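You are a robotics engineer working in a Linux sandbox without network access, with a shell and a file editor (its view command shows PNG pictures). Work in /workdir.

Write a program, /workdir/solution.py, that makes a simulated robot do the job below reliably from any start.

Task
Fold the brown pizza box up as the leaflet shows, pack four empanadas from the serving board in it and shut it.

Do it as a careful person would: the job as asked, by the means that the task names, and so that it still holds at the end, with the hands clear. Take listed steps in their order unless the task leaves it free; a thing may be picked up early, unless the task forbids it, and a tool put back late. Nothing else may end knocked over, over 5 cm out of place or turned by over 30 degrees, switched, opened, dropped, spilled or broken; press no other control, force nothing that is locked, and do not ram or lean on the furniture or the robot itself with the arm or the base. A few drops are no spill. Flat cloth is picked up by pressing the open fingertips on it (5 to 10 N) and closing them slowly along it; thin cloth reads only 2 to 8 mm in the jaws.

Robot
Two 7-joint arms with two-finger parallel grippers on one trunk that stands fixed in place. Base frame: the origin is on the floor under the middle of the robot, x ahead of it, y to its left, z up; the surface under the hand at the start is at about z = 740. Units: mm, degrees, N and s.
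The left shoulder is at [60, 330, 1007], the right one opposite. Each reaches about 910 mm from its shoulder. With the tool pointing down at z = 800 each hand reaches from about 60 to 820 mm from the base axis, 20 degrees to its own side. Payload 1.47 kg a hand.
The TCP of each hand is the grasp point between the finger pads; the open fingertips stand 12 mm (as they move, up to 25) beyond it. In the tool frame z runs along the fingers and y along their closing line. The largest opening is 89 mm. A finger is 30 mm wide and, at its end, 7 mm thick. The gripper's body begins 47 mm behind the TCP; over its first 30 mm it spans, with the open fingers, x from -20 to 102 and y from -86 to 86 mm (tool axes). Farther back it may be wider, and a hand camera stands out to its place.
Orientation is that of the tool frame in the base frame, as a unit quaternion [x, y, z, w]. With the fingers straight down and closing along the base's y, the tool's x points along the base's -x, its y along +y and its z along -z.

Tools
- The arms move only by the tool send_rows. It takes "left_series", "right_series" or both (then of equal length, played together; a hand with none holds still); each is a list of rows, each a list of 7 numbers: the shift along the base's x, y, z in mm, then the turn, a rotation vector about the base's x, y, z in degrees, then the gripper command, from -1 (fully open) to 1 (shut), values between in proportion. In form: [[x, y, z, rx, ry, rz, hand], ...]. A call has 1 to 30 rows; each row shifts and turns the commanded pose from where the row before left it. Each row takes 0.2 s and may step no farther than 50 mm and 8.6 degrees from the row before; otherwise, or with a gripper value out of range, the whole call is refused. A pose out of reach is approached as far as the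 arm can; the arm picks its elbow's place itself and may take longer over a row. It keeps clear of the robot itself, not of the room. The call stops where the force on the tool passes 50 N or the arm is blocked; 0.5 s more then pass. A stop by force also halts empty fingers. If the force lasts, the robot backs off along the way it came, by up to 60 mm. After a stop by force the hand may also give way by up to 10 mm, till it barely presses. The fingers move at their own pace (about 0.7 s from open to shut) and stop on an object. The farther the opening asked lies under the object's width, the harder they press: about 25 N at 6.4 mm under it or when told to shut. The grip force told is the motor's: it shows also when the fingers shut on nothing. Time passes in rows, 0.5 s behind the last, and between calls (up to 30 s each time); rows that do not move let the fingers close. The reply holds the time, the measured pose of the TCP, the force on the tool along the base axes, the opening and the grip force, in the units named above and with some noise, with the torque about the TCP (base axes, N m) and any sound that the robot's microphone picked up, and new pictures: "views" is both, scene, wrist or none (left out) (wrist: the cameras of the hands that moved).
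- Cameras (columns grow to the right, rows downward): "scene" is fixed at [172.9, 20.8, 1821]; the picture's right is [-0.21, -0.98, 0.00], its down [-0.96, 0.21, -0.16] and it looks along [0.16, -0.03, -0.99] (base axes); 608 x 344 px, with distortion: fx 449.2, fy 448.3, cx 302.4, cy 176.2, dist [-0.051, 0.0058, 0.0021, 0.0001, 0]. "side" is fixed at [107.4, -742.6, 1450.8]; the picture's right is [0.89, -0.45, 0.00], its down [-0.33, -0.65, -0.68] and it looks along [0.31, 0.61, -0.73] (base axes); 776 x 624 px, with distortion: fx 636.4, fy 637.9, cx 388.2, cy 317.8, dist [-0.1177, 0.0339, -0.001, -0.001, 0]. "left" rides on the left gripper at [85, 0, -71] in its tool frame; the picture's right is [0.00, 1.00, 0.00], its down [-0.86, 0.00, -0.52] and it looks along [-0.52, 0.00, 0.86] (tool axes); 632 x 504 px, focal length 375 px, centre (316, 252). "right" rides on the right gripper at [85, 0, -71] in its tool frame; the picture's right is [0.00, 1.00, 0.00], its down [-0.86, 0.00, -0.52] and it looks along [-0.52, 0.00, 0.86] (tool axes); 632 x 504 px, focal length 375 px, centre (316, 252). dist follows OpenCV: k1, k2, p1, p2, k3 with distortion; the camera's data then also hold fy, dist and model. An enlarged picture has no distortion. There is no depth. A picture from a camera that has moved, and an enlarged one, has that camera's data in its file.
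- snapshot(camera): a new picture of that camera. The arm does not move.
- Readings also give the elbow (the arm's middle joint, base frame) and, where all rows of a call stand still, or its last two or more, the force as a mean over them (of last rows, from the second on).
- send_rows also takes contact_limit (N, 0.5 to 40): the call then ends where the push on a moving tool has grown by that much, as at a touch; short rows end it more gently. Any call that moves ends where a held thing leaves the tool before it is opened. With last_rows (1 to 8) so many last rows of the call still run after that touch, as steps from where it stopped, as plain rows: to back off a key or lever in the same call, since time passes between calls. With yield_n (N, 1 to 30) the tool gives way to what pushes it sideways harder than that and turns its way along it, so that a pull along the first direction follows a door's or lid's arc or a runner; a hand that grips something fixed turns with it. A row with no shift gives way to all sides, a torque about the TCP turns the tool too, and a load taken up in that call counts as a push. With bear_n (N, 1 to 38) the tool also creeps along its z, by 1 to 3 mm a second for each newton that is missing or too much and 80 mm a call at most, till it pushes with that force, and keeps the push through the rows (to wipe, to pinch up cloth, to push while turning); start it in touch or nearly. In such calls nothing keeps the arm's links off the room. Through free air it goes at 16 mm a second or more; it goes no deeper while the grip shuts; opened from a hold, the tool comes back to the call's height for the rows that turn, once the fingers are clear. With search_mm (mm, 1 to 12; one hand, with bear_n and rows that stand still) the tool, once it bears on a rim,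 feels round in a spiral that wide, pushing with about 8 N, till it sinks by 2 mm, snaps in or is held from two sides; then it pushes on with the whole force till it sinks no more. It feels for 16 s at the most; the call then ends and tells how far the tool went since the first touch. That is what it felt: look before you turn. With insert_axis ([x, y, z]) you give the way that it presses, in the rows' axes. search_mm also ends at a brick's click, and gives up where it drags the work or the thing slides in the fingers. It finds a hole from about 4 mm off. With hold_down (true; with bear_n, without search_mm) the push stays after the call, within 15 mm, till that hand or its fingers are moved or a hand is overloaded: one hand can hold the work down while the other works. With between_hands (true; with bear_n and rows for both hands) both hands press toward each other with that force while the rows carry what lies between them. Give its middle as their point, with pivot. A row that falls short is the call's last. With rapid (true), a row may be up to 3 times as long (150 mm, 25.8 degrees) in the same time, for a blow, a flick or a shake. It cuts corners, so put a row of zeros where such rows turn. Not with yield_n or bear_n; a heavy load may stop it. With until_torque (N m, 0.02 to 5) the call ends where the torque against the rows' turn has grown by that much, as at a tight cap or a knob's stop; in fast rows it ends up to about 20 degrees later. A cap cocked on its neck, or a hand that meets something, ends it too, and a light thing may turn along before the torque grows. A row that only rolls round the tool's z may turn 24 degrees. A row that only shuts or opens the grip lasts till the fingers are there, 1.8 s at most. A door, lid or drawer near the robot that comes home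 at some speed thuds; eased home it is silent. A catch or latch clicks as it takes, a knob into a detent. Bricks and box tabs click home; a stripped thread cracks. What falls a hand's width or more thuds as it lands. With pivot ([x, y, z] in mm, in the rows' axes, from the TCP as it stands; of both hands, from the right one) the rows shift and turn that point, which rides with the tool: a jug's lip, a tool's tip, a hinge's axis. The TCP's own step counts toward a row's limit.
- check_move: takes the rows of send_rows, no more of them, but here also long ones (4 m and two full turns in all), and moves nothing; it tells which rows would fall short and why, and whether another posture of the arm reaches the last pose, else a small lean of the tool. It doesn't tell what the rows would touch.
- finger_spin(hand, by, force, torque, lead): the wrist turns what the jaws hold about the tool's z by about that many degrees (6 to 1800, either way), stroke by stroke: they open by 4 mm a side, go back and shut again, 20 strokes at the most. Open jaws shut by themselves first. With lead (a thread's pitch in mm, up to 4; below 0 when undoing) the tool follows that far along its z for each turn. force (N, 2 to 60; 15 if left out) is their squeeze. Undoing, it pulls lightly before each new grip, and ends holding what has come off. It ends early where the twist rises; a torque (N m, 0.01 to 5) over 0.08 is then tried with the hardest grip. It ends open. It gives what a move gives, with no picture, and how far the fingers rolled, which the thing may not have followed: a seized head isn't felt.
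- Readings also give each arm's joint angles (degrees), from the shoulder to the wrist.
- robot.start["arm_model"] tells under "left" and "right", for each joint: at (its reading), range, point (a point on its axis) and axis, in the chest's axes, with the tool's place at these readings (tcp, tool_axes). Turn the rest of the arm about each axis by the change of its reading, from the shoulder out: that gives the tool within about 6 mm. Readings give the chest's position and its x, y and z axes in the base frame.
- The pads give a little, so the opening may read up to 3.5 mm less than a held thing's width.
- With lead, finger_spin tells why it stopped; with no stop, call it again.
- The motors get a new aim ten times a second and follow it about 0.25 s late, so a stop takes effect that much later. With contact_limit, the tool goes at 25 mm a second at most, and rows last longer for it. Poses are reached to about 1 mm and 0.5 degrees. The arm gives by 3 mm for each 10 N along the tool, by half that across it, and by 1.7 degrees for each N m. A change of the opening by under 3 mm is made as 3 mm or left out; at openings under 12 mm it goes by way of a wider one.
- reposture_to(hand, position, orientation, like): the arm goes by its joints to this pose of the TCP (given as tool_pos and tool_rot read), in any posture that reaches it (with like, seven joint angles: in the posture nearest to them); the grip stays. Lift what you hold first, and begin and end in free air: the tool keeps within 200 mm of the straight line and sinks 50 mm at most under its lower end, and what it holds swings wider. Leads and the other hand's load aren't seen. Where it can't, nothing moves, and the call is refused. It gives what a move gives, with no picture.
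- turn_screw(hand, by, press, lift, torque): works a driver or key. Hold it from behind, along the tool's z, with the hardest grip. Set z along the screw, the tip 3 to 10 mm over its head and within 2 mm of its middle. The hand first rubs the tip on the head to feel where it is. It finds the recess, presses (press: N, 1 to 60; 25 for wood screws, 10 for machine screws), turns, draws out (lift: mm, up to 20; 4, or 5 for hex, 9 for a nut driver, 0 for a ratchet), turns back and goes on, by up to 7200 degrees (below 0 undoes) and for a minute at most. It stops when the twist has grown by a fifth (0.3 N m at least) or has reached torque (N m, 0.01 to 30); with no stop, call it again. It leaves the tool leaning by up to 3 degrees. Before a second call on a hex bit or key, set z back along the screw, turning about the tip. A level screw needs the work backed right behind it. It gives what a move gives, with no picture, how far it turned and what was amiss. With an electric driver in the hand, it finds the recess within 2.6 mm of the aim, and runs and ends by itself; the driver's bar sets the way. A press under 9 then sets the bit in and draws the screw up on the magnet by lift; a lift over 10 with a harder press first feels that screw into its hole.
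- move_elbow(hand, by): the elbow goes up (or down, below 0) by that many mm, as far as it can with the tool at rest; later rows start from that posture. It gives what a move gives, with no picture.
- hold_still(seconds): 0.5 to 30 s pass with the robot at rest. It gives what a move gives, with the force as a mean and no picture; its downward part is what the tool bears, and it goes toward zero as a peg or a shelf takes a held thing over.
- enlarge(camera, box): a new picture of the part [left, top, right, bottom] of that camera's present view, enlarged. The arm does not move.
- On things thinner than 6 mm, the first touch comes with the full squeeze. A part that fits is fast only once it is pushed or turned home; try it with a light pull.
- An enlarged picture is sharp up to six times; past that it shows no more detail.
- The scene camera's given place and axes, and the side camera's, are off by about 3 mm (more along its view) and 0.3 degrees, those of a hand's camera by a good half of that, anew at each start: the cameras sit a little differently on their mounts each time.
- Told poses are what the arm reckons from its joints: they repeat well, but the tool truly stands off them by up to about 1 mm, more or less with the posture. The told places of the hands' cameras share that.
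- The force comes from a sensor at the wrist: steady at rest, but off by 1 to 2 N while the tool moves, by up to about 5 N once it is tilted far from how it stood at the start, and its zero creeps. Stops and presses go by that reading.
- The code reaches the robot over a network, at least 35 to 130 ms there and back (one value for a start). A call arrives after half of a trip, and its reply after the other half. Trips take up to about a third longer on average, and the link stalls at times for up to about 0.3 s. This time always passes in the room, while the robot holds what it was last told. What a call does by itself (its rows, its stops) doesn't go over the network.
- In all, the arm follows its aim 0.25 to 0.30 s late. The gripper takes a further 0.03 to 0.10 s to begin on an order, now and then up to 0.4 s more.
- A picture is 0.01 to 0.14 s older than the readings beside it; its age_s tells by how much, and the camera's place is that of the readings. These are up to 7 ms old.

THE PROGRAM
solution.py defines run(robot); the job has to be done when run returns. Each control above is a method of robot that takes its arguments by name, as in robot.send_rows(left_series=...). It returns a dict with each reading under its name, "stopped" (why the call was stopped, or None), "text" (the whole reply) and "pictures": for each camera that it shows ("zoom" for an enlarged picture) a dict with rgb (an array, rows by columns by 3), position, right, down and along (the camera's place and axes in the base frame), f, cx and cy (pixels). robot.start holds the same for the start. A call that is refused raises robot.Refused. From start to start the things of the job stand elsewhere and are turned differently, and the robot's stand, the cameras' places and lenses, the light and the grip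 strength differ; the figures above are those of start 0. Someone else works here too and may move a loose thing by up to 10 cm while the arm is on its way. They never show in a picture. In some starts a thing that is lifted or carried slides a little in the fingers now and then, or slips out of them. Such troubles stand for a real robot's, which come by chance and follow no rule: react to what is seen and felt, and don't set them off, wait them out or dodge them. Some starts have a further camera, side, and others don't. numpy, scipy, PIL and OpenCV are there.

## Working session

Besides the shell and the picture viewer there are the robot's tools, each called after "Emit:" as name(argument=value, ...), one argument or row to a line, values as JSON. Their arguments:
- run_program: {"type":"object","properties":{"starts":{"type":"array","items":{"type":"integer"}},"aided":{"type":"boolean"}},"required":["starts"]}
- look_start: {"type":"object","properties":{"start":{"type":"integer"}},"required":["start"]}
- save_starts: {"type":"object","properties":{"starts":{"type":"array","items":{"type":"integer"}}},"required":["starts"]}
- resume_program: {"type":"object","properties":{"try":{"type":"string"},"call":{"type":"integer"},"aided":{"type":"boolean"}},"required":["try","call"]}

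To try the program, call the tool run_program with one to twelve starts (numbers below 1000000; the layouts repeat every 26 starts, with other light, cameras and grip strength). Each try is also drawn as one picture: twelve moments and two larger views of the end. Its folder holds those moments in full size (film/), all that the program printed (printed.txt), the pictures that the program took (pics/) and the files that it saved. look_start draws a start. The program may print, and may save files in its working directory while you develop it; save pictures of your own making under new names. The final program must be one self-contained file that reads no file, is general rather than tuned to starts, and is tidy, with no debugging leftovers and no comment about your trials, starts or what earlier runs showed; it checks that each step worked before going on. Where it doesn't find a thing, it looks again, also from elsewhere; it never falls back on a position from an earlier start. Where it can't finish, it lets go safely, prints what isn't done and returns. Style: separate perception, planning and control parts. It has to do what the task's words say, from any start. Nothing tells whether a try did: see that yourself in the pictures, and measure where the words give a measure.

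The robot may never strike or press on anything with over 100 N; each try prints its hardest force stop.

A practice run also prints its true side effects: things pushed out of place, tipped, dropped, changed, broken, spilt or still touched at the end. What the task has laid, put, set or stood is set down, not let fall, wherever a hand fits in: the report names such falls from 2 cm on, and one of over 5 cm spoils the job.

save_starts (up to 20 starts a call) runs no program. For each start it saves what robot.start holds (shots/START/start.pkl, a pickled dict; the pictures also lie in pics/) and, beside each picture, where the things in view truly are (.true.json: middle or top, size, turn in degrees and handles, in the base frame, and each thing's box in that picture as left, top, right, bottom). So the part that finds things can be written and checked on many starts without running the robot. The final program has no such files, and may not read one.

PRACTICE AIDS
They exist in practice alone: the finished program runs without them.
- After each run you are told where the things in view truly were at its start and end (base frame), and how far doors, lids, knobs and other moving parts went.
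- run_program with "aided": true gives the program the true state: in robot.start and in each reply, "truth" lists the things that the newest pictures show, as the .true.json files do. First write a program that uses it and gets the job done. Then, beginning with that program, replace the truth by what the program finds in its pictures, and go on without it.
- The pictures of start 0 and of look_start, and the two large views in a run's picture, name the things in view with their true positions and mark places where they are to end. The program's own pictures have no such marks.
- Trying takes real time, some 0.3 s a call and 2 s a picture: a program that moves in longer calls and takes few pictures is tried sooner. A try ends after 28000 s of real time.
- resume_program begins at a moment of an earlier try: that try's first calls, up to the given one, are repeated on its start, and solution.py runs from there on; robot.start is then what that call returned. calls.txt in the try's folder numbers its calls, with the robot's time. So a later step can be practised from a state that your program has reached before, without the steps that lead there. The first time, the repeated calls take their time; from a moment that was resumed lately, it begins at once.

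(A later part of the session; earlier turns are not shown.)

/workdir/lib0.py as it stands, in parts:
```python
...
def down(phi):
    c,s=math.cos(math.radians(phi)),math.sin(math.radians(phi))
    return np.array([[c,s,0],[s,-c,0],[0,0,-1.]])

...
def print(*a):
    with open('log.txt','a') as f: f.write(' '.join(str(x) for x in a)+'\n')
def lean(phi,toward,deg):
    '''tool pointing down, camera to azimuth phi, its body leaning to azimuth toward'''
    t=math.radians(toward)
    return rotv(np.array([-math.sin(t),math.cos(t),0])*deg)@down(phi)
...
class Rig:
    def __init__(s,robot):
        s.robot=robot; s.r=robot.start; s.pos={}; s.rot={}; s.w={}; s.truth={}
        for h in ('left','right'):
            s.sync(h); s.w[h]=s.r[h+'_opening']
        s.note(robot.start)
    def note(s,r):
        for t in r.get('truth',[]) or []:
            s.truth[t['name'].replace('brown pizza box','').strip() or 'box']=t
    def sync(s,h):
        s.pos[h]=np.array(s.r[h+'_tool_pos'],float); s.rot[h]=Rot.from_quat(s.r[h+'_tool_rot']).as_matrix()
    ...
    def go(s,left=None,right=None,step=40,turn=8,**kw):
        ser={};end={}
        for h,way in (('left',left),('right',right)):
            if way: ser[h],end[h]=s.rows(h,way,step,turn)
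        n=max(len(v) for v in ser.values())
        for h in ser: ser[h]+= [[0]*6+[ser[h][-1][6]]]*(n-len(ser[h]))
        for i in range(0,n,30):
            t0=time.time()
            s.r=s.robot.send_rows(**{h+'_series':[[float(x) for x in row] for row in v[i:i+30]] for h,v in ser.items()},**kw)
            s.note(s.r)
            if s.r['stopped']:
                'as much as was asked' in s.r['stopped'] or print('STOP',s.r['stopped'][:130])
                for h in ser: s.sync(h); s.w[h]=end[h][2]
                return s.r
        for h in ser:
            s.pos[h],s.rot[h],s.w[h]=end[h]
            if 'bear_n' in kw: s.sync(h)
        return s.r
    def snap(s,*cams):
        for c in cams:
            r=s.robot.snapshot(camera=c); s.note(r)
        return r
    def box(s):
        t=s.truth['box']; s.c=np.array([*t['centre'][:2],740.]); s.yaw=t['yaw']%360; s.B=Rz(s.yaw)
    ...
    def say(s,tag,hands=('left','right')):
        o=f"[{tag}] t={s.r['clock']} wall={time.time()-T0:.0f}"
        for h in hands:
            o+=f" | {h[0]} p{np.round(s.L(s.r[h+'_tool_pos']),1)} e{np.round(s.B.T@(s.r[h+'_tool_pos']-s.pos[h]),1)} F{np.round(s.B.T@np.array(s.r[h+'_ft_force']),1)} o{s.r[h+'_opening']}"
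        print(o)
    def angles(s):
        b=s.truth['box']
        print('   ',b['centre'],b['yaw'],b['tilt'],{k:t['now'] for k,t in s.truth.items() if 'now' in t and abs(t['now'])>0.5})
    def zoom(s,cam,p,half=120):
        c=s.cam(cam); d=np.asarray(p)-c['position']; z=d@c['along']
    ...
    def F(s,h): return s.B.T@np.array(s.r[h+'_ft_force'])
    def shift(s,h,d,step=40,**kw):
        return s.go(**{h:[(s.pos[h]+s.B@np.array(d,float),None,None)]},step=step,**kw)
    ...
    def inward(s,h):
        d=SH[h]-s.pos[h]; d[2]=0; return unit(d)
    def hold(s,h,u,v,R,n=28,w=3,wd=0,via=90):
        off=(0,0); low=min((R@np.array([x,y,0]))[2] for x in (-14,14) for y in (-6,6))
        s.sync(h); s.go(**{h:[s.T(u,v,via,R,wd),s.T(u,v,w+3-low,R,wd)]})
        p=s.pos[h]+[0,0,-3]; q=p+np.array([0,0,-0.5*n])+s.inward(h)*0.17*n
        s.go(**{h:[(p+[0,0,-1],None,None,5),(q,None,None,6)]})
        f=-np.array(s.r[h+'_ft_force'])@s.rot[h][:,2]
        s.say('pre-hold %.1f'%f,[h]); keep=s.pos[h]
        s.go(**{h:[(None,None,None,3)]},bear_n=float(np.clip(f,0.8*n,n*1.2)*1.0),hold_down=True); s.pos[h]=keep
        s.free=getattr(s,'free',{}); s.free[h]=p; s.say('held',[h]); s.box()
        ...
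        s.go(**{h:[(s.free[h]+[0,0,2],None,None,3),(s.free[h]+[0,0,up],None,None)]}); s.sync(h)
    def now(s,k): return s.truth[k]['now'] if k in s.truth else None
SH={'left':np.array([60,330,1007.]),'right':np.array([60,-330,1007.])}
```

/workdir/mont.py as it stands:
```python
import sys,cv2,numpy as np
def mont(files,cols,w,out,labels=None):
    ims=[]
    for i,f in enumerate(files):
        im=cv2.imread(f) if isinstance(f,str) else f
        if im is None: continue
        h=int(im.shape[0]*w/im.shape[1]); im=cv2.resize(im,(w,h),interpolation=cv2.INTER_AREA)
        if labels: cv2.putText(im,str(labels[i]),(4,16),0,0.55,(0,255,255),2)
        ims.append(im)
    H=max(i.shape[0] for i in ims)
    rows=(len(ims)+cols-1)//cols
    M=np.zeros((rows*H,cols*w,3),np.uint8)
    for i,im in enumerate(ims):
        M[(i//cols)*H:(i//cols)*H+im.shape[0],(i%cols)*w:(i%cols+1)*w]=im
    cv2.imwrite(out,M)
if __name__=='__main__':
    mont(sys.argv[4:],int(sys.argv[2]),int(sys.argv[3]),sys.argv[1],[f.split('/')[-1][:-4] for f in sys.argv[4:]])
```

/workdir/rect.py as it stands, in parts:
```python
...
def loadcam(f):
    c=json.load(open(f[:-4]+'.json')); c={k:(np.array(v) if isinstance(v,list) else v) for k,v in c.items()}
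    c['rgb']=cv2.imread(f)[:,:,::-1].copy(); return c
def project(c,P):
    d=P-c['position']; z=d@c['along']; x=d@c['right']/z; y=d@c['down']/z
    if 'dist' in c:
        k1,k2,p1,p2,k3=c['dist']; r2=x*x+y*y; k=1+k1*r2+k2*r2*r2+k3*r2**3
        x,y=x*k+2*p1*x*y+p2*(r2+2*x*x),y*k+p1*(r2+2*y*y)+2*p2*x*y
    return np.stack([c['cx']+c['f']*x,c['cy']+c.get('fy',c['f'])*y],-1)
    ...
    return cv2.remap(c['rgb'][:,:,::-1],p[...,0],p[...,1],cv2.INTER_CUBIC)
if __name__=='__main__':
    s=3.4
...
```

```bash
cd /workdir; d=$(ls -d runs/*|tail -1); cat $d/log.txt; ls $d/pics | grep png | tr '\n' ' '
```

```text
[down] t=7.8 wall=17 | r p[-130.5   -0.2   13.6] e[-2.7 -1.   9.8] F[ 0.5 -0.2 13.7] o89.2
   tq [-0.15, 0.18, -0.01]
[squeezed 8.1] t=9.9 wall=24 | r p[-129.5   -0.4   15.7] e[-4.1 -1.2 10. ] F[-1.  -0.7 14.4] o83.6
[to 15: 12.9 grip 11.4] t=11.5 wall=30 | r p[-127.7   -0.3   22.8] e[-3.6 -1.1  9.1] F[-3.2  0.7 12.6] o79.6
[to 40: 1.3 grip 0.0] t=13.2 wall=37 | r p[-115.6    0.1   27.2] e[ 1.1 -0.7  1.5] F[ 0.3 -0.5  2.2] o68.4
[to 85: 1.3 grip 0.1] t=15.6 wall=45 | r p[-88.5   1.2  35.2] e[1.  0.4 1.9] F[0.  0.3 2.5] o51.2
[to 110: 1.3 grip 0.1] t=17.4 wall=53 | r p[-85.3   1.   32.8] e[1.1 0.4 1.4] F[-0.4  1.4  2.1] o38.4
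[to 132: 1.3 grip 0.2] t=18.9 wall=58 | r p[-79.    0.4  28.3] e[ 1.1 -0.2  2. ] F[-0.6  1.   2.3] o22.4
    [429.0, -173.0, 742.0] -175.0 0 {'left side': 1.3}
[down] t=27.4 wall=79 | r p[131.3  -0.4  13.6] e[-2.9 -2.   9.8] F[ 2.5  2.6 24.5] o89.2
   tq [-0.09, 0.45, 0.0]
[squeezed 13.0] t=35.2 wall=101 | r p[129.7  -0.8  14.4] e[-2.1 -2.3  8.7] F[ 3.9  3.3 24.3] o86.4
[to 15: 10.8 grip 19.0] t=36.8 wall=106 | r p[127.2  -0.8  20.9] e[-3.2 -2.3  7.2] F[ 5.7  3.5 21. ] o81.6
STOP stopped in row 5 (right hand): the held thing left the tool; the commanded pose is now the measured one
[to 40: 11.2 grip 0.0] t=39.3 wall=114 | r p[120.7   0.2  27.9] e[0. 0. 0.] F[0.  0.4 2.3] o68.0
[to 85: 11.2 grip 0.1] t=41.7 wall=123 | r p[96.6  1.2 33.2] e[ 0.6 -0.2 -0.1] F[0.4 0.1 3.3] o51.2
[to 110: 11.2 grip 0.0] t=43.5 wall=130 | r p[90.7  1.2 32. ] e[-0.2  0.3  0.6] F[ 0.7 -0.5  3.2] o38.0
[to 132: 11.2 grip 0.1] t=45.0 wall=134 | r p[84.3  1.2 26.6] e[-0.3  0.2  0.3] F[0.8 0.4 3.3] o22.4
    [427.0, -175.0, 742.0] -175.0 0 {'left side': 1.3, 'right side': 11.2}
000_left.png 000_right.png 000_scene.png 000_side.png 002_scene.png 003_side.png 012_side.png 015_side.png 018_side.png 028_side.png 031_side.png 034_side.png 
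```

```bash
cd /workdir; d=runs/013_start15; python3 mont.py my/m.png 2 760 $d/pics/012_side.png $d/pics/028_side.png; ls $d $d/film
```

```text
runs/013_start15:
calls.txt
film
film.png
log.txt
pics
printed.txt
solution.py

runs/013_start15/film:
00_0s.png
01_3s.png
02_10s.png
03_10s.png
04_16s.png
05_22s.png
06_27s.png
07_35s.png
08_42s.png
09_42s.png
10_48s.png
11_48s.png
```

View /workdir/my/m.png

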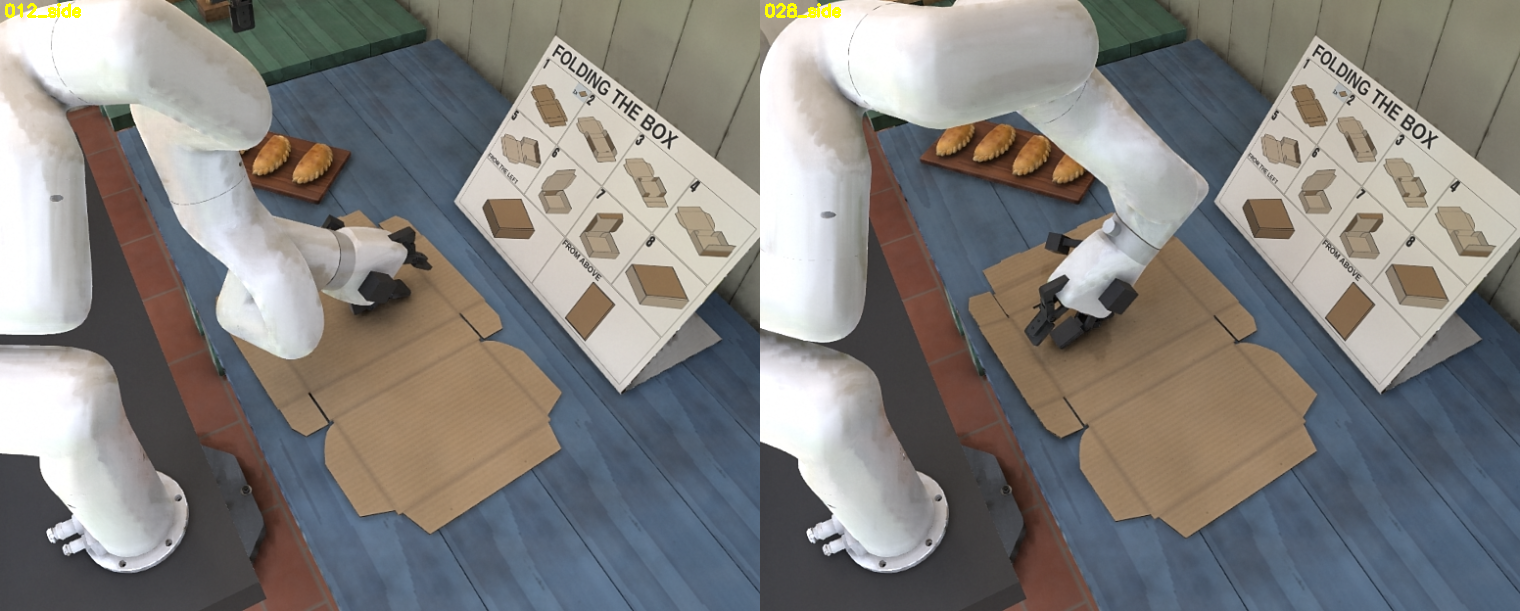

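```bash
cd /workdir; python3 - <<'EOF'
import cv2, numpy as np
d='runs/013_start15/pics/'
a=cv2.imread(d+'028_side.png')[210:380,240:410]; b=cv2.imread(d+'031_side.png')[210:380,240:410]; c=cv2.imread(d+'012_side.png')[190:360,300:470]
im=np.hstack([cv2.resize(x,None,fx=3,fy=3,interpolation=cv2.INTER_CUBIC) for x in (a,b,c)])
im=(255*(im/255.)**0.6).astype(np.uint8)
cv2.imwrite('my/m.png',im)
EOF
```

```text
(no output)
```

View /workdir/my/m.png

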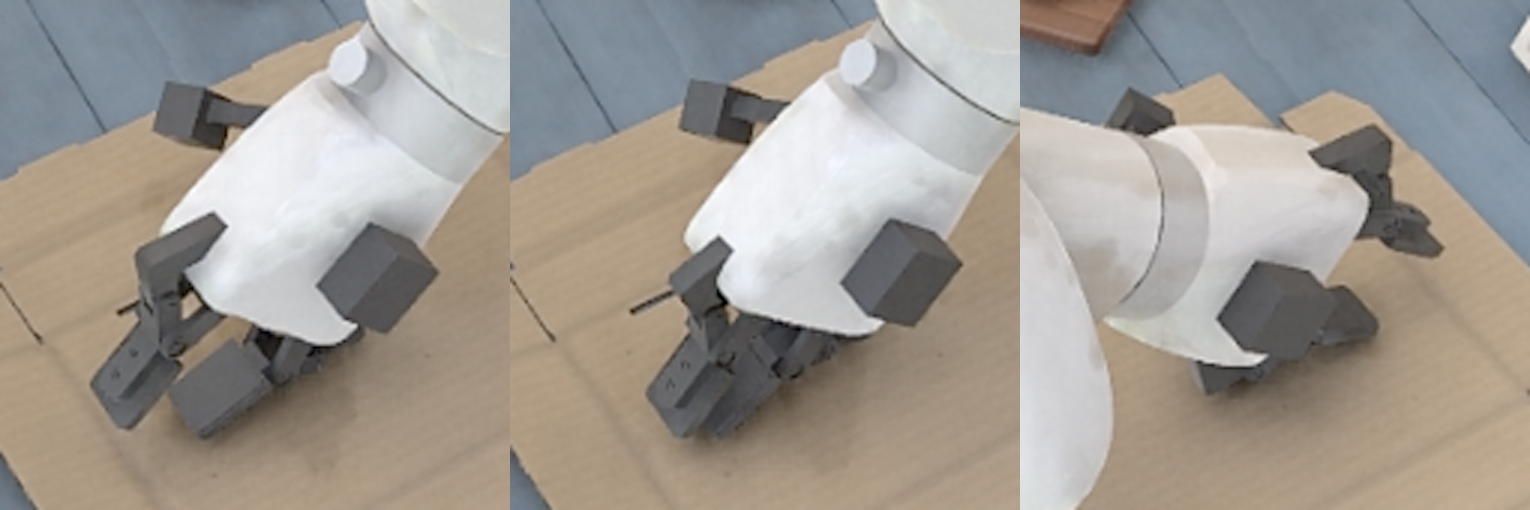

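```bash
cd /workdir
cp steps.py steps_onehand.py
python3 - <<'EOF'
s=open('/workdir/lib0.py').read()
a=s.index("    def hold(s"); b=s.index("    def now(s")
s=s[:a]+'''    def hold(s,h,u,v,R,n=30,w=3,wd=88,via=90):
        low=min((R@np.array([x,y,0]))[2] for x in (-14,14) for y in (-6-wd/2,6+wd/2))
        s.sync(h); s.go(**{h:[s.T(u,v,via,R,wd)]}); s.go(**{h:[s.T(u,v,w+4-low,R,wd)]})
        p=s.pos[h]+[0,0,-4]; q=p+np.array([0,0,-0.5*n])+s.inward(h)*0.17*n
        s.go(**{h:[(p+[0,0,-1],None,None,4),(q,None,None,5)]}); keep=s.pos[h]
        s.go(**{h:[(None,None,None,5)]},bear_n=float(n),hold_down=True); s.pos[h]=keep
        s.free=getattr(s,'free',{}); s.free[h]=p; s.say('held',[h]); s.box()
    def unhold(s,h,up=90,then=()):
        s.go(**{h:[(s.free[h]+[0,0,2],None,None,3),(s.free[h]+[0,0,up],None,None),*then]}); s.sync(h)
'''+s[b:]
s=s.replace('''np.round(s.B.T@np.array(s.r[h+'_ft_force']),1)} o{s.r[h+'_opening']}"''','''np.round(s.B.T@np.array(s.r[h+'_ft_force']),1)} o{s.r[h+'_opening']}"''')
s=s.replace("            s.note(s.r)\n            if s.r['stopped']:","            s.note(s.r); s.calls+=1\n            for l in s.r['text'].split('\\n'):\n                if any(k in l for k in ('click','thud','sound','heard','crack','short')): print('  >>',l[:160])\n            if s.r['stopped']:")
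s=s.replace("s.robot=robot;","s.robot=robot; s.calls=0;")
open('/workdir/lib0.py','w').write(s)
EOF
cat > steps.py <<'EOF'
def park(g,h,wd=50): return g.T(40,260,130,down(-90 if h=='right' else 0),wd) if h=='right' else g.T(40,-260,130,down(-20),wd)
def lift_edge(g,h,name,T,n,L,push=15,top=52):
    """T(n,w): pose with the pad tip at distance n from the crease; returns True if the flap came up"""
    n=np.array([*n,0.])
    for k in range(3):
        g.sync(h); g.go(**{h:[T(L+7,60 if k==0 else 12),T(L+7,4)]})
        g.go(**{h:[(*T(L+7,-0.4),5),(*T(L+1,-0.8),4),(*T(L-7,-2.2),4)]})
        for i in range(4):
            f=g.F(h)@n
            if f>push-1.5: break
            d=min(push-f,9); g.shift(h,-n*0.55*d+np.array([0,0,-0.15*d]),2)
        g.say('push',[h])
        p=g.pos[h]; arc=lambda t:-n*L*(1-math.cos(math.radians(t)))+np.array([0,0,L*math.sin(math.radians(t))+min(1.0,t/4)])
        g.go(**{h:[(p+g.B@arc(t),None,None) for t in np.arange(4,top+1,4)]}); g.say('arc %s'%g.now(name),[h])
        if g.F(h)@n>2: return True
        g.go(**{h:[T(L+7,40)]})
def fold_side(g,sg,v=10):
    name='right side' if sg>0 else 'left side'
    g.hold('left',-sg*60,v-25,down(0 if sg<0 else 180))
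    R=lean(-90,0 if sg>0 else 180,4.5)
    def T(n,w,wd=50): return g.T(sg*(121.5+n),v,w,R,wd,(0,-sg*wd/2))
    g.go(right=[T(55,130)])
    lift_edge(g,'right',name,T,(sg,0),48.5)
    g.go(right=[T(13,34),T(-4,32,34),T(-26,26,34)],step=6); g.say('over %s'%g.now(name),['right'])
    g.go(right=[T(28,30,34),T(28,130,34)],step=15); g.go(right=[park(g,'right')]); g.angles()
    g.unhold('left'); g.box()
def fold_ear(g,h,sg,end,phi,top=160):
    """sg: +1 right side; end: -1 front, +1 back"""
    name=('right' if sg>0 else 'left')+(' front ear' if end<0 else ' back ear')
    R=down(phi)
    def T(a,r,w=7):
        a=math.radians(a); return g.T(sg*(121.5-r*math.sin(a)),end*(78.2+r*math.cos(a)),w,R)
    g.sync(h); g.go(**{h:[T(-60,60,110)]}); g.go(**{h:[T(-60,60)]})
    for a0,a1 in ((-50,80),(90,top-20),(top-10,top)):
        g.go(**{h:[T(a,44) for a in range(a0,a1+1,10)]}); g.say('ear %s side %s'%(g.now(name),g.now(name.split()[0]+' side')),[h])
    g.go(**{h:[T(a,46) for a in range(top-20,30,-15)]+[T(30,46,110)]}); g.angles()
EOF
cat > e11.py <<'EOF'
def run(robot):
    g=Rig(robot); g.box()
    g.go(right=[park(g,'right')],left=[park(g,'left',88)]); g.snap('scene','side')
    fold_side(g,-1); g.snap('side')
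    fold_side(g,1); g.go(left=[park(g,'left',0)]); g.snap('side','scene'); g.angles()
EOF
sed -i 's/down(0 if sg<0 else 180))/down(0))/' steps.py
cat lib0.py steps.py e11.py > solution.py
```

```text
(no output)
```

Emit:
run_program(
  starts=[15],
  aided=true,
)

```text
start 15: the program ran to its end; ended at 82 s after 45 calls; force stops 0; side effects: none; picture: runs/014_start15/film.png
truly, at the start (base frame, mm): brown pizza box middle [424.0, -174.0, 741.0], turned -175.0 degrees; empanada middle [411.0, 253.0, 766.0], turned -144.0 degrees; brown pizza box inside top [424.0, -176.0, 743.0], turned -175.0 degrees; empanada middle [355.0, 305.0, 766.0], turned -135.0 degrees; empanada middle [455.0, 190.0, 766.0], turned -137.0 degrees; empanada middle [508.0, 136.0, 766.0], turned -142.0 degrees; brown pizza box left side middle [569.0, -161.0, 741.0], turned to 0.0 degrees (shut 90.0, open 0.0); brown pizza box back wall middle [434.0, -279.0, 741.0], turned to -0.0 degrees (shut 90.0, open 0.0); brown pizza box left back ear middle [578.0, -266.0, 741.0], turned to 0.0 degrees (shut 90.0, open 0.0); brown pizza box front wall middle [415.0, -68.0, 741.0], turned to -0.0 degrees (shut 90.0, open 0.0); brown pizza box left front ear middle [560.0, -54.0, 741.0], turned to -0.0 degrees (shut 90.0, open 0.0); brown pizza box wall top middle [412.0, -41.0, 741.0], turned to -0.0 degrees (shut 90.0, open 0.0); serving board middle [431.0, 223.0, 746.0], turned -139.0 degrees; brown pizza box inner wall middle [410.0, -15.0, 741.0], turned to -0.0 degrees (shut 90.0, open 0.0); brown pizza box lid middle [442.0, -379.0, 741.0], turned to 0.0 degrees (shut 90.0, open 0.0); brown pizza box right side middle [279.0, -187.0, 741.0], turned to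 0.0 degrees (shut 90.0, open 0.0)
truly, at the end (base frame, mm): brown pizza box middle [427.0, -177.0, 742.0], turned -174.0 degrees; empanada middle [411.0, 253.0, 766.0], turned -144.0 degrees; brown pizza box inside top [427.0, -179.0, 743.0], turned -174.0 degrees; empanada middle [355.0, 305.0, 766.0], turned -135.0 degrees; empanada middle [455.0, 190.0, 766.0], turned -137.0 degrees; empanada middle [508.0, 136.0, 766.0], turned -142.0 degrees; brown pizza box lid flap middle [456.0, -478.0, 741.0], turned to 0.0 degrees (shut 90.0, open 0.0); brown pizza box lid middle [446.0, -382.0, 741.0], turned to 0.0 degrees (shut 90.0, open 0.0); brown pizza box right lid wing middle [312.0, -399.0, 742.0], turned to 0.0 degrees (shut 90.0, open 0.0); brown pizza box inner wall middle [411.0, -18.0, 742.0], turned to -0.0 degrees (shut 90.0, open 0.0); brown pizza box wall top middle [414.0, -45.0, 742.0], turned to -0.0 degrees (shut 90.0, open 0.0); brown pizza box back wall middle [437.0, -282.0, 742.0], turned to -0.0 degrees (shut 90.0, open 0.0); brown pizza box front wall middle [416.0, -72.0, 742.0], turned to 0.0 degrees (shut 90.0, open 0.0); serving board middle [431.0, 223.0, 746.0], turned -139.0 degrees; brown pizza box right back ear middle [292.0, -296.0, 742.0], turned to 0.0 degrees (shut 90.0, open 0.0); brown pizza box right front ear middle [271.0, -84.0, 742.0], turned to 0.0 degrees (shut 90.0, open 0.0)
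truly, parts that move: brown pizza box left side turns from 90 (shut) to 0 (open) degrees: 0 at the start, 0 to 134 on the way, 67.1 at the end; brown pizza box back wall turns from 90 (shut) to 0 (open) degrees: -0 at the start, -0 to -0 on the way, -0 at the end; brown pizza box left back ear turns from 90 (shut) to 0 (open) degrees: 0 at the start, 0 to 0 on the way, -0 at the end; brown pizza box front wall turns from 90 (shut) to 0 (open) degrees: -0 at the start, -0 to -0 on the way, 0 at the end; brown pizza box left front ear turns from 90 (shut) to 0 (open) degrees: -0 at the start, -0 to -0 on the way, -0 at the end; brown pizza box wall top turns from 90 (shut) to 0 (open) degrees: -0 at the start, -0 to -0 on the way, -0 at the end; brown pizza box inner wall turns from 90 (shut) to 0 (open) degrees: -0 at the start, -0 to -0 on the way, -0 at the end; brown pizza box lid turns from 90 (shut) to 0 (open) degrees: 0 at the start, 0 to 0 on the way, 0 at the end
```

```bash
cd /workdir; d=$(ls -d runs/*|tail -1); cat $d/log.txt; ls $d/pics | grep png | tr '\n' ' '; tail -1 $d/calls.txt
```

```text
[held] t=10.7 wall=27 | l p[ 60.  -14.   14.5] e[-2.3  5.6 14. ] F[ 4.  -7.1 31.7] o89.2
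[push] t=19.5 wall=61 | r p[-143.7   12.    25.1] e[-7.2  2.   3.6] F[-13.8  -0.    0.1] o53.2
[arc 56.1] t=22.7 wall=74 | r p[-122.4   12.3   64. ] e[-4.5  2.3  3.3] F[-7.4  2.2  3.7] o52.0
[over 134.0] t=25.0 wall=83 | r p[-80.7  10.5  53.5] e[-0.2  0.5  1.7] F[-2.7 -0.5  3.1] o34.8
    [424.0, -175.0, 741.0] -175.0 0 {'left side': 67.2}
STOP stopped in row 6 (left hand): the held thing left the tool; the commanded pose is now the measured one
[held] t=39.3 wall=127 | l p[-59.7 -14.6  14.5] e[-2.7  4.6 14. ] F[ 4.3 -5.9 30. ] o89.6
[push] t=48.9 wall=161 | r p[143.4  10.   23.9] e[5.5 0.  2. ] F[15.3 -0.4 15.6] o53.6
STOP stopped in row 3 (right hand): the held thing left the tool; the commanded pose is now the measured one
[arc 2.5] t=50.5 wall=168 | r p[143.4  11.6  27. ] e[0. 0. 0.] F[ 1.3  0.1 -0.2] o49.2
[push] t=57.5 wall=191 | r p[141.2   9.6  23.7] e[ 5.5 -0.4  2.4] F[15.4  0.7 17.4] o52.8
STOP stopped in row 3 (right hand): the held thing left the tool; the commanded pose is now the measured one
[arc 3.7] t=59.0 wall=198 | r p[141.   11.5  28. ] e[0. 0. 0.] F[ 1.9 -1.1 -0.8] o50.4
[push] t=66.0 wall=224 | r p[139.1   9.7  23.9] e[ 4.1 -0.3  2.8] F[14.   0.7 17.9] o53.6
STOP stopped in row 3 (right hand): the held thing left the tool; the commanded pose is now the measured one
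[arc 3.1] t=67.5 wall=230 | r p[141.   11.3  26.5] e[0. 0. 0.] F[ 1.2 -0.  -0.9] o48.8
[over 1.1] t=72.0 wall=245 | r p[78.8  9.7 51.4] e[-1.6 -0.3 -0.4] F[ 0.   0.1 -0.3] o34.0
    [429.0, -178.0, 741.0] -174.0 0 {'left side': 67.1, 'right side': 1.1}
STOP stopped in row 6 (left hand): the held thing left the tool; the commanded pose is now the measured one
    [427.0, -177.0, 742.0] -174.0 0 {'left side': 67.1, 'right side': 1.1}
000_left.png 000_right.png 000_scene.png 000_side.png 002_scene.png 003_side.png 023_side.png 057_side.png 058_scene.png 45 82.1 s snapshot
```

```bash
cd /workdir; cat e8.py; cat runs/011*/log.txt | cut -c1-200 | head -24; python3 - <<'EOF'
import pickle
s=pickle.load(open('/workdir/shots/15/start.pkl','rb')); print(s['arm_model']['right'])
EOF
```

```text
def run(robot):
    g=Rig(robot); g.snap('side'); g.box()
    RR,wd,off=down(-180),0,(-15,0)
    def T(u,w,R=RR): return g.T(u,-20,w,R,wd,off)
    def rep(tag):
        a=g.truth['left side']['now']; F=g.F('right')
        print(tag,'ang',a,'F',np.round(F,1),'p',np.round(g.L(g.r['right_tool_pos']),1),g.truth['box']['tilt'])
        return a
    def fold():
        g.go(right=[T(-160,40),T(-120,40),T(-95,36),T(-84,34)],step=10); rep('in')
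    def rel():
        g.go(right=[T(-110,45),T(-160,45)],step=10); rep('released')
    fold(); rel()
    fold(); g.still(15); rep('dwell'); rel()
    fold()
    for w in (28,22,16,10):
        g.go(right=[T(-82,w)],step=3); rep('w%d'%w)
        if g.F('right')[2]>15: break
    g.zoom('side',g.P(-120,0,20),200)
    rel()
    g.zoom('side',g.P(-120,0,20),200); g.angles()
in ang 135.5 F [-1.9  0.7  2.8] p [-99.3 -19.4  60.5] 0
released ang 62.1 F [-0.2  0.6  0. ] p [-174.   -18.9   68.5] 0
in ang 135.5 F [-1.8  0.2  3.3] p [-99.5 -19.5  60.4] 0
dwell ang 135.8 F [-1.8  0.5  3.3] p [-99.3 -19.3  60.1] 0
released ang 63.8 F [-0.1  0.1 -0.2] p [-173.9  -19.5   68.8] 0
in ang 135.3 F [-1.4  0.4  2.5] p [-98.1 -19.8  60.7] 0
w28 ang 138.4 F [ 2.2  1.3 10.8] p [-96.6 -19.6  58.4] 0
w22 ang 142.6 F [ 9.   2.7 19.5] p [-94.1 -19.8  55.5] 0
{'at': [27.06, -4.34, -7.75, 119.29, -0.69, 64.96, -160.39], 'range': [[-175.0, 175.0], [-116.0, 118.0], [-175.0, 175.0], [-3.0, 181.0], [-175.0, 175.0], [-95.0, 178.0], [-175.0, 175.0]], 'point': [[60.0, -330.0, 0.0], [60.0, -330.0, 0.0], [40.3, -340.1, 292.2], [89.7, -322.8, 296.1], [413.2, -208.5, 221.6], [413.2, -208.5, 221.6], [484.9, -183.0, 124.7]], 'axis': [[0.0, 0.0, 1.0], [-0.455, 0.8905, 0.0], [-0.0674, -0.0344, 0.9971], [-0.331, 0.9436, 0.0102], [0.8538, 0.3041, -0.4225], [-0.3358, 0.9419, -0.0006], [0.001, -0.0003, -1.0]], 'slides': [False, False, False, False, False, False, False], 'tcp': [485.1, -183.0, -25.1], 'tool_axes': [[-1.0, -0.0002, -0.001], [-0.0002, 1.0, -0.0003], [0.001, -0.0003, -1.0]]}
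```

```bash
cd /workdir
python3 - <<'EOF'
s=open('/workdir/lib0.py').read()
s=s.replace("""        print(o)
    def angles""","""        print(o)
        for h in hands:
            with open('data.jsonl','a') as f: f.write(json.dumps(dict(h=h,tag=tag,cp=list(s.pos[h]),cr=s.rot[h].tolist(),**{k:np.asarray(s.r[h+'_'+k]).tolist() for k in ('tool_pos','tool_rot','ft_force','torque','joint angles')}))+'\\n')
    def angles""")
s=s.replace("n=30,w=3,wd=88,","n=30,w=3,wd=88.9,")
open('/workdir/lib0.py','w').write(s)
s=open('/workdir/steps.py').read()
a=s.index("def lift_edge"); b=s.index("def fold_ear")
s=s[:a]+'''def lift_edge(g,h,name,T,n,L,push=15,top=52):
    """T(n,w): pose with the finger's leading edge at distance n from the crease; returns True if the flap came up"""
    n=np.array([*n,0.]); up=np.array([0,0,1.])
    for k in range(3):
        g.sync(h); g.go(**{h:[T(L+7,60 if k==0 else 12),T(L+7,4)]})
        c=-0.2*((g.B@n)@-g.inward(h))
        g.go(**{h:[(*T(L+7,-0.4),5),(*T(L+1,-0.8),4),(*T(L-5,-0.8+10*c),4)]}); g.say('push0',[h])
        for i in range(4):
            f=g.F(h)@n; fz=g.F(h)[2]
            if f>push-1.5 and fz<5: break
            d=np.clip(push-f,0,8); g.shift(h,-n*0.5*d+up*(c*d+0.4*(fz-2)),2); g.say('push',[h])
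        p=g.pos[h]; arc=lambda t:-n*L*(1-math.cos(math.radians(t)))+up*(L*math.sin(math.radians(t))+min(0.5,t/4))
        g.go(**{h:[(p+g.B@arc(t),None,None) for t in np.arange(4,top+1,4)]}); g.say('arc %s'%g.now(name),[h])
        if g.F(h)@n>2: return True
        g.go(**{h:[T(L+7,40)]})
def fold_side(g,sg,v=10):
    name='right side' if sg>0 else 'left side'
    g.hold('left',-sg*60,v-25,down(0),wd=88.9)
    R=lean(0 if sg>0 else 180,180 if sg>0 else 0,2)
    def T(n,w): return g.T(sg*(121.5+n),v,w,R,0,(-15,0))
    g.go(right=[T(55,130)])
    lift_edge(g,'right',name,T,(sg,0),48.5)
    g.go(right=[T(13,36),T(-10,36),T(-38,35)],step=6); g.say('over %s'%g.now(name),['right'])
    g.go(right=[T(0,40),T(35,45),T(35,130)],step=15); g.go(right=[park(g,'right',0)]); g.angles()
    g.unhold('left'); g.box()
'''+s[b:]
open('/workdir/steps.py','w').write(s)
EOF
sed -i "s/park(g,'right')\],left=\[park(g,'left',88)/park(g,'right',0)],left=[park(g,'left',88.9)/" e11.py
cat lib0.py steps.py e11.py > solution.py
```

```text
(no output)
```

Emit:
run_program(
  starts=[15],
  aided=true,
)

```text
start 15: the program ran to its end; ended at 73 s after 37 calls; force stops 0; side effects: none; picture: runs/015_start15/film.png
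truly, at the start (base frame, mm): brown pizza box middle [424.0, -174.0, 741.0], turned -175.0 degrees; empanada middle [411.0, 253.0, 766.0], turned -144.0 degrees; brown pizza box inside top [424.0, -176.0, 743.0], turned -175.0 degrees; empanada middle [355.0, 305.0, 766.0], turned -135.0 degrees; empanada middle [455.0, 190.0, 766.0], turned -137.0 degrees; empanada middle [508.0, 136.0, 766.0], turned -142.0 degrees; brown pizza box left side middle [569.0, -161.0, 741.0], turned to 0.0 degrees (shut 90.0, open 0.0); brown pizza box back wall middle [434.0, -279.0, 741.0], turned to -0.0 degrees (shut 90.0, open 0.0); brown pizza box left back ear middle [578.0, -266.0, 741.0], turned to 0.0 degrees (shut 90.0, open 0.0); brown pizza box front wall middle [415.0, -68.0, 741.0], turned to -0.0 degrees (shut 90.0, open 0.0); brown pizza box left front ear middle [560.0, -54.0, 741.0], turned to -0.0 degrees (shut 90.0, open 0.0); brown pizza box wall top middle [412.0, -41.0, 741.0], turned to -0.0 degrees (shut 90.0, open 0.0); serving board middle [431.0, 223.0, 746.0], turned -139.0 degrees; brown pizza box inner wall middle [410.0, -15.0, 741.0], turned to -0.0 degrees (shut 90.0, open 0.0); brown pizza box lid middle [442.0, -379.0, 741.0], turned to 0.0 degrees (shut 90.0, open 0.0); brown pizza box right side middle [279.0, -187.0, 741.0], turned to 0.0 degrees (shut 90.0, open 0.0)
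truly, at the end (base frame, mm): brown pizza box middle [427.0, -177.0, 742.0], turned -175.0 degrees; empanada middle [411.0, 253.0, 766.0], turned -144.0 degrees; brown pizza box inside top [427.0, -178.0, 743.0], turned -175.0 degrees; empanada middle [355.0, 305.0, 766.0], turned -135.0 degrees; empanada middle [455.0, 190.0, 766.0], turned -137.0 degrees; empanada middle [508.0, 136.0, 766.0], turned -142.0 degrees; brown pizza box lid flap middle [454.0, -478.0, 741.0], turned to 0.0 degrees (shut 90.0, open 0.0); brown pizza box lid middle [446.0, -382.0, 741.0], turned to 0.0 degrees (shut 90.0, open 0.0); brown pizza box right lid wing middle [311.0, -397.0, 742.0], turned to 0.0 degrees (shut 90.0, open 0.0); brown pizza box inner wall middle [412.0, -17.0, 742.0], turned to -0.0 degrees (shut 90.0, open 0.0); brown pizza box wall top middle [415.0, -44.0, 742.0], turned to -0.0 degrees (shut 90.0, open 0.0); serving board middle [431.0, 223.0, 746.0], turned -139.0 degrees; brown pizza box front wall middle [417.0, -71.0, 742.0], turned to 0.0 degrees (shut 90.0, open 0.0); brown pizza box back wall middle [436.0, -282.0, 742.0], turned to -0.0 degrees (shut 90.0, open 0.0); brown pizza box right front ear middle [285.0, -82.0, 763.0], turned to -1.4 degrees (shut 90.0, open 0.0); brown pizza box right back ear middle [304.0, -293.0, 763.0], turned to -1.4 degrees (shut 90.0, open 0.0)
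truly, parts that move: brown pizza box left side turns from 90 (shut) to 0 (open) degrees: 0 at the start, 0 to 134.2 on the way, 57 at the end; brown pizza box back wall turns from 90 (shut) to 0 (open) degrees: -0 at the start, -0 to -0 on the way, -0 at the end; brown pizza box left back ear turns from 90 (shut) to 0 (open) degrees: 0 at the start, -0.5 to 0 on the way, -0.5 at the end; brown pizza box front wall turns from 90 (shut) to 0 (open) degrees: -0 at the start, -0 to -0 on the way, 0 at the end; brown pizza box left front ear turns from 90 (shut) to 0 (open) degrees: -0 at the start, -0.5 to -0 on the way, -0.5 at the end; brown pizza box wall top turns from 90 (shut) to 0 (open) degrees: -0 at the start, -0 to -0 on the way, -0 at the end; brown pizza box inner wall turns from 90 (shut) to 0 (open) degrees: -0 at the start, -0 to -0 on the way, -0 at the end; brown pizza box lid turns from 90 (shut) to 0 (open) degrees: 0 at the start, 0 to 0 on the way, 0 at the end
```

```bash
cd /workdir; d=$(ls -d runs/*|tail -1); cat $d/log.txt; ls $d/pics | grep png | tr '\n' ' '; tail -1 $d/calls.txt
```

```text
[held] t=11.0 wall=29 | l p[ 59.1 -14.9  14.5] e[-3.2  4.7 14.3] F[ 3.3 -6.3 29.5] o89.2
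[push0] t=19.3 wall=63 | r p[-183.7   10.4   25.2] e[-4.5  0.4  3.1] F[-8.6  0.2  0.2] o0.0
[push] t=20.4 wall=68 | r p[-183.4   10.5   25.3] e[-7.4  0.5  5.2] F[-13.1   0.5   0.5] o0.0
[push] t=21.2 wall=73 | r p[-183.1   10.8   25.4] e[-8.1  0.8  6.2] F[-14.4   0.5   1.1] o0.0
[arc 54.8] t=24.4 wall=87 | r p[-162.9   11.5   64.7] e[-6.6  1.5  6.8] F[-9.6  2.2  6.2] o0.0
[over 134.2] t=27.3 wall=99 | r p[-97.8  10.   61.7] e[-0.2 -0.   1.8] F[-1.3 -0.1  2.3] o0.0
    [424.0, -175.0, 741.0] -175.0 0 {'left side': 57.0}
[held] t=43.1 wall=151 | l p[-59.8 -13.9  14.4] e[-2.8  5.2 14.2] F[ 4.6 -6.2 30.2] o89.2
[push0] t=51.6 wall=186 | r p[183.   11.1  25.1] e[ 3.8  1.1 -0.7] F[8.7 0.1 2.5] o0.0
[push] t=52.6 wall=193 | r p[181.4  12.4  25.2] e[ 5.4  2.4 -1.8] F[ 9.8 -0.1  0.9] o0.0
[push] t=53.7 wall=200 | r p[180.1  12.9  25.1] e[ 6.7  2.9 -2.4] F[13.4  0.6  3.2] o0.0
[push] t=54.5 wall=205 | r p[179.9  13.   25.1] e[ 7.3  3.  -3.1] F[12.1  0.9  0.4] o0.0
[push] t=55.4 wall=210 | r p[179.1  13.4  25.3] e[ 7.9  3.4 -2.8] F[13.5  2.9  2.1] o0.0
[arc 58.4] t=58.6 wall=225 | r p[155.5  12.6  66.9] e[2.9 2.6 0.1] F[9.3 3.7 7.7] o0.0
[over 134.9] t=61.5 wall=236 | r p[96.5 10.6 61.2] e[-1.1  0.6  1.3] F[ 1.7 -0.4  3.5] o0.0
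    [429.0, -177.0, 741.0] -175.0 0 {'left side': 57.0, 'right side': 62.8, 'right front ear': -1.4, 'right back ear': -1.4}
    [427.0, -177.0, 742.0] -175.0 0 {'left side': 57.0, 'right side': 62.8, 'right front ear': -1.4, 'right back ear': -1.4}
000_left.png 000_right.png 000_scene.png 000_side.png 002_scene.png 003_side.png 023_side.png 047_side.png 048_scene.png 37 73.3 s snapshot
```

```bash
cd /workdir
cat > e12.py <<'EOF'
def run(robot):
    g=Rig(robot); g.snap('side','scene'); g.box()
    g.go(right=[park(g,'right',88.9)[:1]+(g.B@down(180),88.9),g.T(0,130,130,down(90),88.9)])
    g.hold('right',0,75,down(90),15)
    g.snap('side')
    fold_ear(g,'left',1,-1,-60); g.snap('side')
    fold_ear(g,'left',-1,-1,-60); g.go(left=[park(g,'left',0)]); g.snap('side','scene'); g.angles()
EOF
cat lib0.py steps.py e12.py > solution.py
```

```text
(no output)
```

Emit:
resume_program(
  try="runs/015_start15",
  call=37,
  aided=true,
)

```text
start 15: the program ran to its end; ended at 116 s after 24 calls; force stops 0; side effects: emp box is still touched; emp box back is still touched; picture: runs/016_start15/film.png
truly, at the start (base frame, mm): brown pizza box middle [424.0, -174.0, 741.0], turned -175.0 degrees; empanada middle [411.0, 253.0, 766.0], turned -144.0 degrees; brown pizza box inside top [424.0, -176.0, 743.0], turned -175.0 degrees; empanada middle [355.0, 305.0, 766.0], turned -135.0 degrees; empanada middle [455.0, 190.0, 766.0], turned -137.0 degrees; empanada middle [508.0, 136.0, 766.0], turned -142.0 degrees; brown pizza box left side middle [569.0, -161.0, 741.0], turned to 0.0 degrees (shut 90.0, open 0.0); brown pizza box back wall middle [434.0, -279.0, 741.0], turned to -0.0 degrees (shut 90.0, open 0.0); brown pizza box left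 back ear middle [578.0, -266.0, 741.0], turned to 0.0 degrees (shut 90.0, open 0.0); brown pizza box front wall middle [415.0, -68.0, 741.0], turned to -0.0 degrees (shut 90.0, open 0.0); brown pizza box left front ear middle [560.0, -54.0, 741.0], turned to -0.0 degrees (shut 90.0, open 0.0); brown pizza box wall top middle [412.0, -41.0, 741.0], turned to -0.0 degrees (shut 90.0, open 0.0); serving board middle [431.0, 223.0, 746.0], turned -139.0 degrees; brown pizza box inner wall middle [410.0, -15.0, 741.0], turned to -0.0 degrees (shut 90.0, open 0.0); brown pizza box lid middle [442.0, -379.0, 741.0], turned to 0.0 degrees (shut 90.0, open 0.0); brown pizza box right side middle [279.0, -187.0, 741.0], turned to 0.0 degrees (shut 90.0, open 0.0)
truly, at the end (base frame, mm): brown pizza box middle [428.0, -177.0, 741.0], turned -175.0 degrees; empanada middle [411.0, 253.0, 766.0], turned -144.0 degrees; brown pizza box inside top [428.0, -179.0, 743.0], turned -175.0 degrees; empanada middle [355.0, 305.0, 766.0], turned -135.0 degrees; empanada middle [455.0, 190.0, 766.0], turned -137.0 degrees; empanada middle [508.0, 136.0, 766.0], turned -142.0 degrees; brown pizza box back wall middle [437.0, -282.0, 741.0], turned to 0.0 degrees (shut 90.0, open 0.0); brown pizza box lid middle [446.0, -383.0, 741.0], turned to -0.0 degrees (shut 90.0, open 0.0); brown pizza box right back ear middle [305.0, -294.0, 762.0], turned to -1.4 degrees (shut 90.0, open 0.0); brown pizza box left back ear middle [573.0, -270.0, 760.0], turned to -0.5 degrees (shut 90.0, open 0.0); brown pizza box right side middle [296.0, -189.0, 763.0], turned to 62.3 degrees (shut 90.0, open 0.0); brown pizza box left side middle [564.0, -165.0, 761.0], turned to 52.7 degrees (shut 90.0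, open 0.0); brown pizza box front wall middle [419.0, -72.0, 742.0], turned to 0.0 degrees (shut 90.0, open 0.0); brown pizza box inner wall middle [414.0, -18.0, 742.0], turned to -0.0 degrees (shut 90.0, open 0.0); brown pizza box right front ear middle [315.0, -108.0, 776.0], turned to 87.9 degrees (shut 90.0, open 0.0); brown pizza box right lid wing middle [312.0, -398.0, 742.0], turned to 0.0 degrees (shut 90.0, open 0.0)
truly, parts that move: brown pizza box left side turns from 90 (shut) to 0 (open) degrees: 0 at the start, 0 to 134.2 on the way, 52.7 at the end; brown pizza box back wall turns from 90 (shut) to 0 (open) degrees: -0 at the start, -0 to 0.3 on the way, 0 at the end; brown pizza box left back ear turns from 90 (shut) to 0 (open) degrees: 0 at the start, -0.5 to 0 on the way, -0.5 at the end; brown pizza box front wall turns from 90 (shut) to 0 (open) degrees: -0 at the start, -0 to -0 on the way, 0 at the end; brown pizza box left front ear turns from 90 (shut) to 0 (open) degrees: -0 at the start, -0.5 to 172 on the way, 88.1 at the end; brown pizza box wall top turns from 90 (shut) to 0 (open) degrees: -0 at the start, -0 to -0 on the way, -0 at the end; brown pizza box inner wall turns from 90 (shut) to 0 (open) degrees: -0 at the start, -0 to -0 on the way, -0 at the end; brown pizza box lid turns from 90 (shut) to 0 (open) degrees: 0 at the start, 0 to 0 on the way, -0 at the end
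```

```bash
cd /workdir; d=$(ls -d runs/*|tail -1); cat $d/log.txt; ls $d/pics | grep png | tr '\n' ' '; tail -1 $d/calls.txt
```

```text
[held] t=86.2 wall=289 | r p[ 0.3 75.1 15.2] e[-2.2 -0.2  7.5] F[ 1.9 -1.  15.3] o89.2
[ear 101.2 side 90.0] t=93.7 wall=321 | l p[ 76.6 -87.   31.6] e[-1.6 -1.2  0.2] F[-0.8 -0.4  2. ] o0.0
[ear 153.6 side 65.4] t=95.6 wall=329 | l p[ 92.3 -45.   30.8] e[-0.9 -0.5 -0.6] F[-0.2 -0.5  0.5] o0.0
[ear 172.0 side 62.3] t=96.6 wall=334 | l p[105.6 -38.3  31.2] e[-0.9 -1.5 -0.2] F[-1.1 -0.6  0.1] o0.0
    [427.0, -177.0, 741.0] -175.0 0 {'right front ear': 87.9, 'right back ear': -1.4, 'right side': 62.3, 'left side': 57.0}
[ear 103.3 side 75.8] t=106.6 wall=377 | l p[-78.4 -85.8  31.6] e[-0.2  0.   0.2] F[ 0.4 -0.4  0.4] o0.0
[ear 156.5 side 57.6] t=108.4 wall=384 | l p[-93.7 -44.4  31.3] e[-0.5  0.1 -0.1] F[ 0.6 -0.4  0.5] o0.0
[ear 172.0 side 51.7] t=109.4 wall=388 | l p[-105.6  -37.3   30.5] e[ 0.9 -0.5 -0.9] F[ 2.6 -1.3 -0.8] o0.0
    [428.0, -177.0, 741.0] -175.0 0 {'right front ear': 87.9, 'right back ear': -1.4, 'right side': 62.3, 'left side': 52.7, 'left front ear': 88.1}
    [428.0, -177.0, 741.0] -175.0 0 {'right front ear': 87.9, 'right back ear': -1.4, 'right side': 62.3, 'left side': 52.7, 'left front ear': 88.1}
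050_scene.png 051_side.png 052_scene.png 060_side.png 069_side.png 080_side.png 081_scene.png 61 115.9 s snapshot
```

```bash
cd /workdir; cat > crop.py <<'EOF'
import sys,cv2,glob,numpy as np
from rect import loadcam,project
# crop.py run cols half cx cy pics...  : crops round a base-frame point
def crops(files,P,half=230,size=500,cols=3,out='my/m.png'):
    ims=[]
    for f in files:
        im=cv2.imread(f); c=loadcam(f)
        if 'zoom' in f: t=cv2.resize(im,(size,int(size*im.shape[0]/im.shape[1])),interpolation=cv2.INTER_AREA)
        else:
            x,y=project(c,np.array([P],float))[0]; d=np.linalg.norm(np.array(P)-np.array(c['position'])); k=half*c['f']/d; s=size/(2*k)
            t=cv2.warpAffine(im,np.array([[s,0,size/2-s*x],[0,s,size*0.4-s*y]]),(size,int(size*0.8)),flags=cv2.INTER_CUBIC)
        t=cv2.copyMakeBorder(t,0,max(0,int(size*0.82)-t.shape[0]),0,0,cv2.BORDER_CONSTANT)[:int(size*0.82)]
        cv2.putText(t,f.split('/')[-1][:-4],(4,14),0,0.5,(0,255,255),1); ims.append(t)
    while len(ims)%cols: ims.append(ims[0]*0)
    cv2.imwrite(out,np.vstack([np.hstack(ims[i:i+cols]) for i in range(0,len(ims),cols)]))
if __name__=='__main__':
    run=sorted(glob.glob('runs/*'))[-1] if sys.argv[1]=='-' else glob.glob('runs/%s*'%sys.argv[1])[0]
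    fs=[f for p in sys.argv[6:] for f in sorted(glob.glob(run+'/pics/*%s*.png'%p))]
    cols=int(sys.argv[2]); crops(fs,[float(sys.argv[4]),float(sys.argv[5]),760],float(sys.argv[3]),min(700,1400//cols),cols); print(len(fs))
EOF
python3 crop.py - 2 230 425 -150 080_side 081_scene
```

```text
2
```

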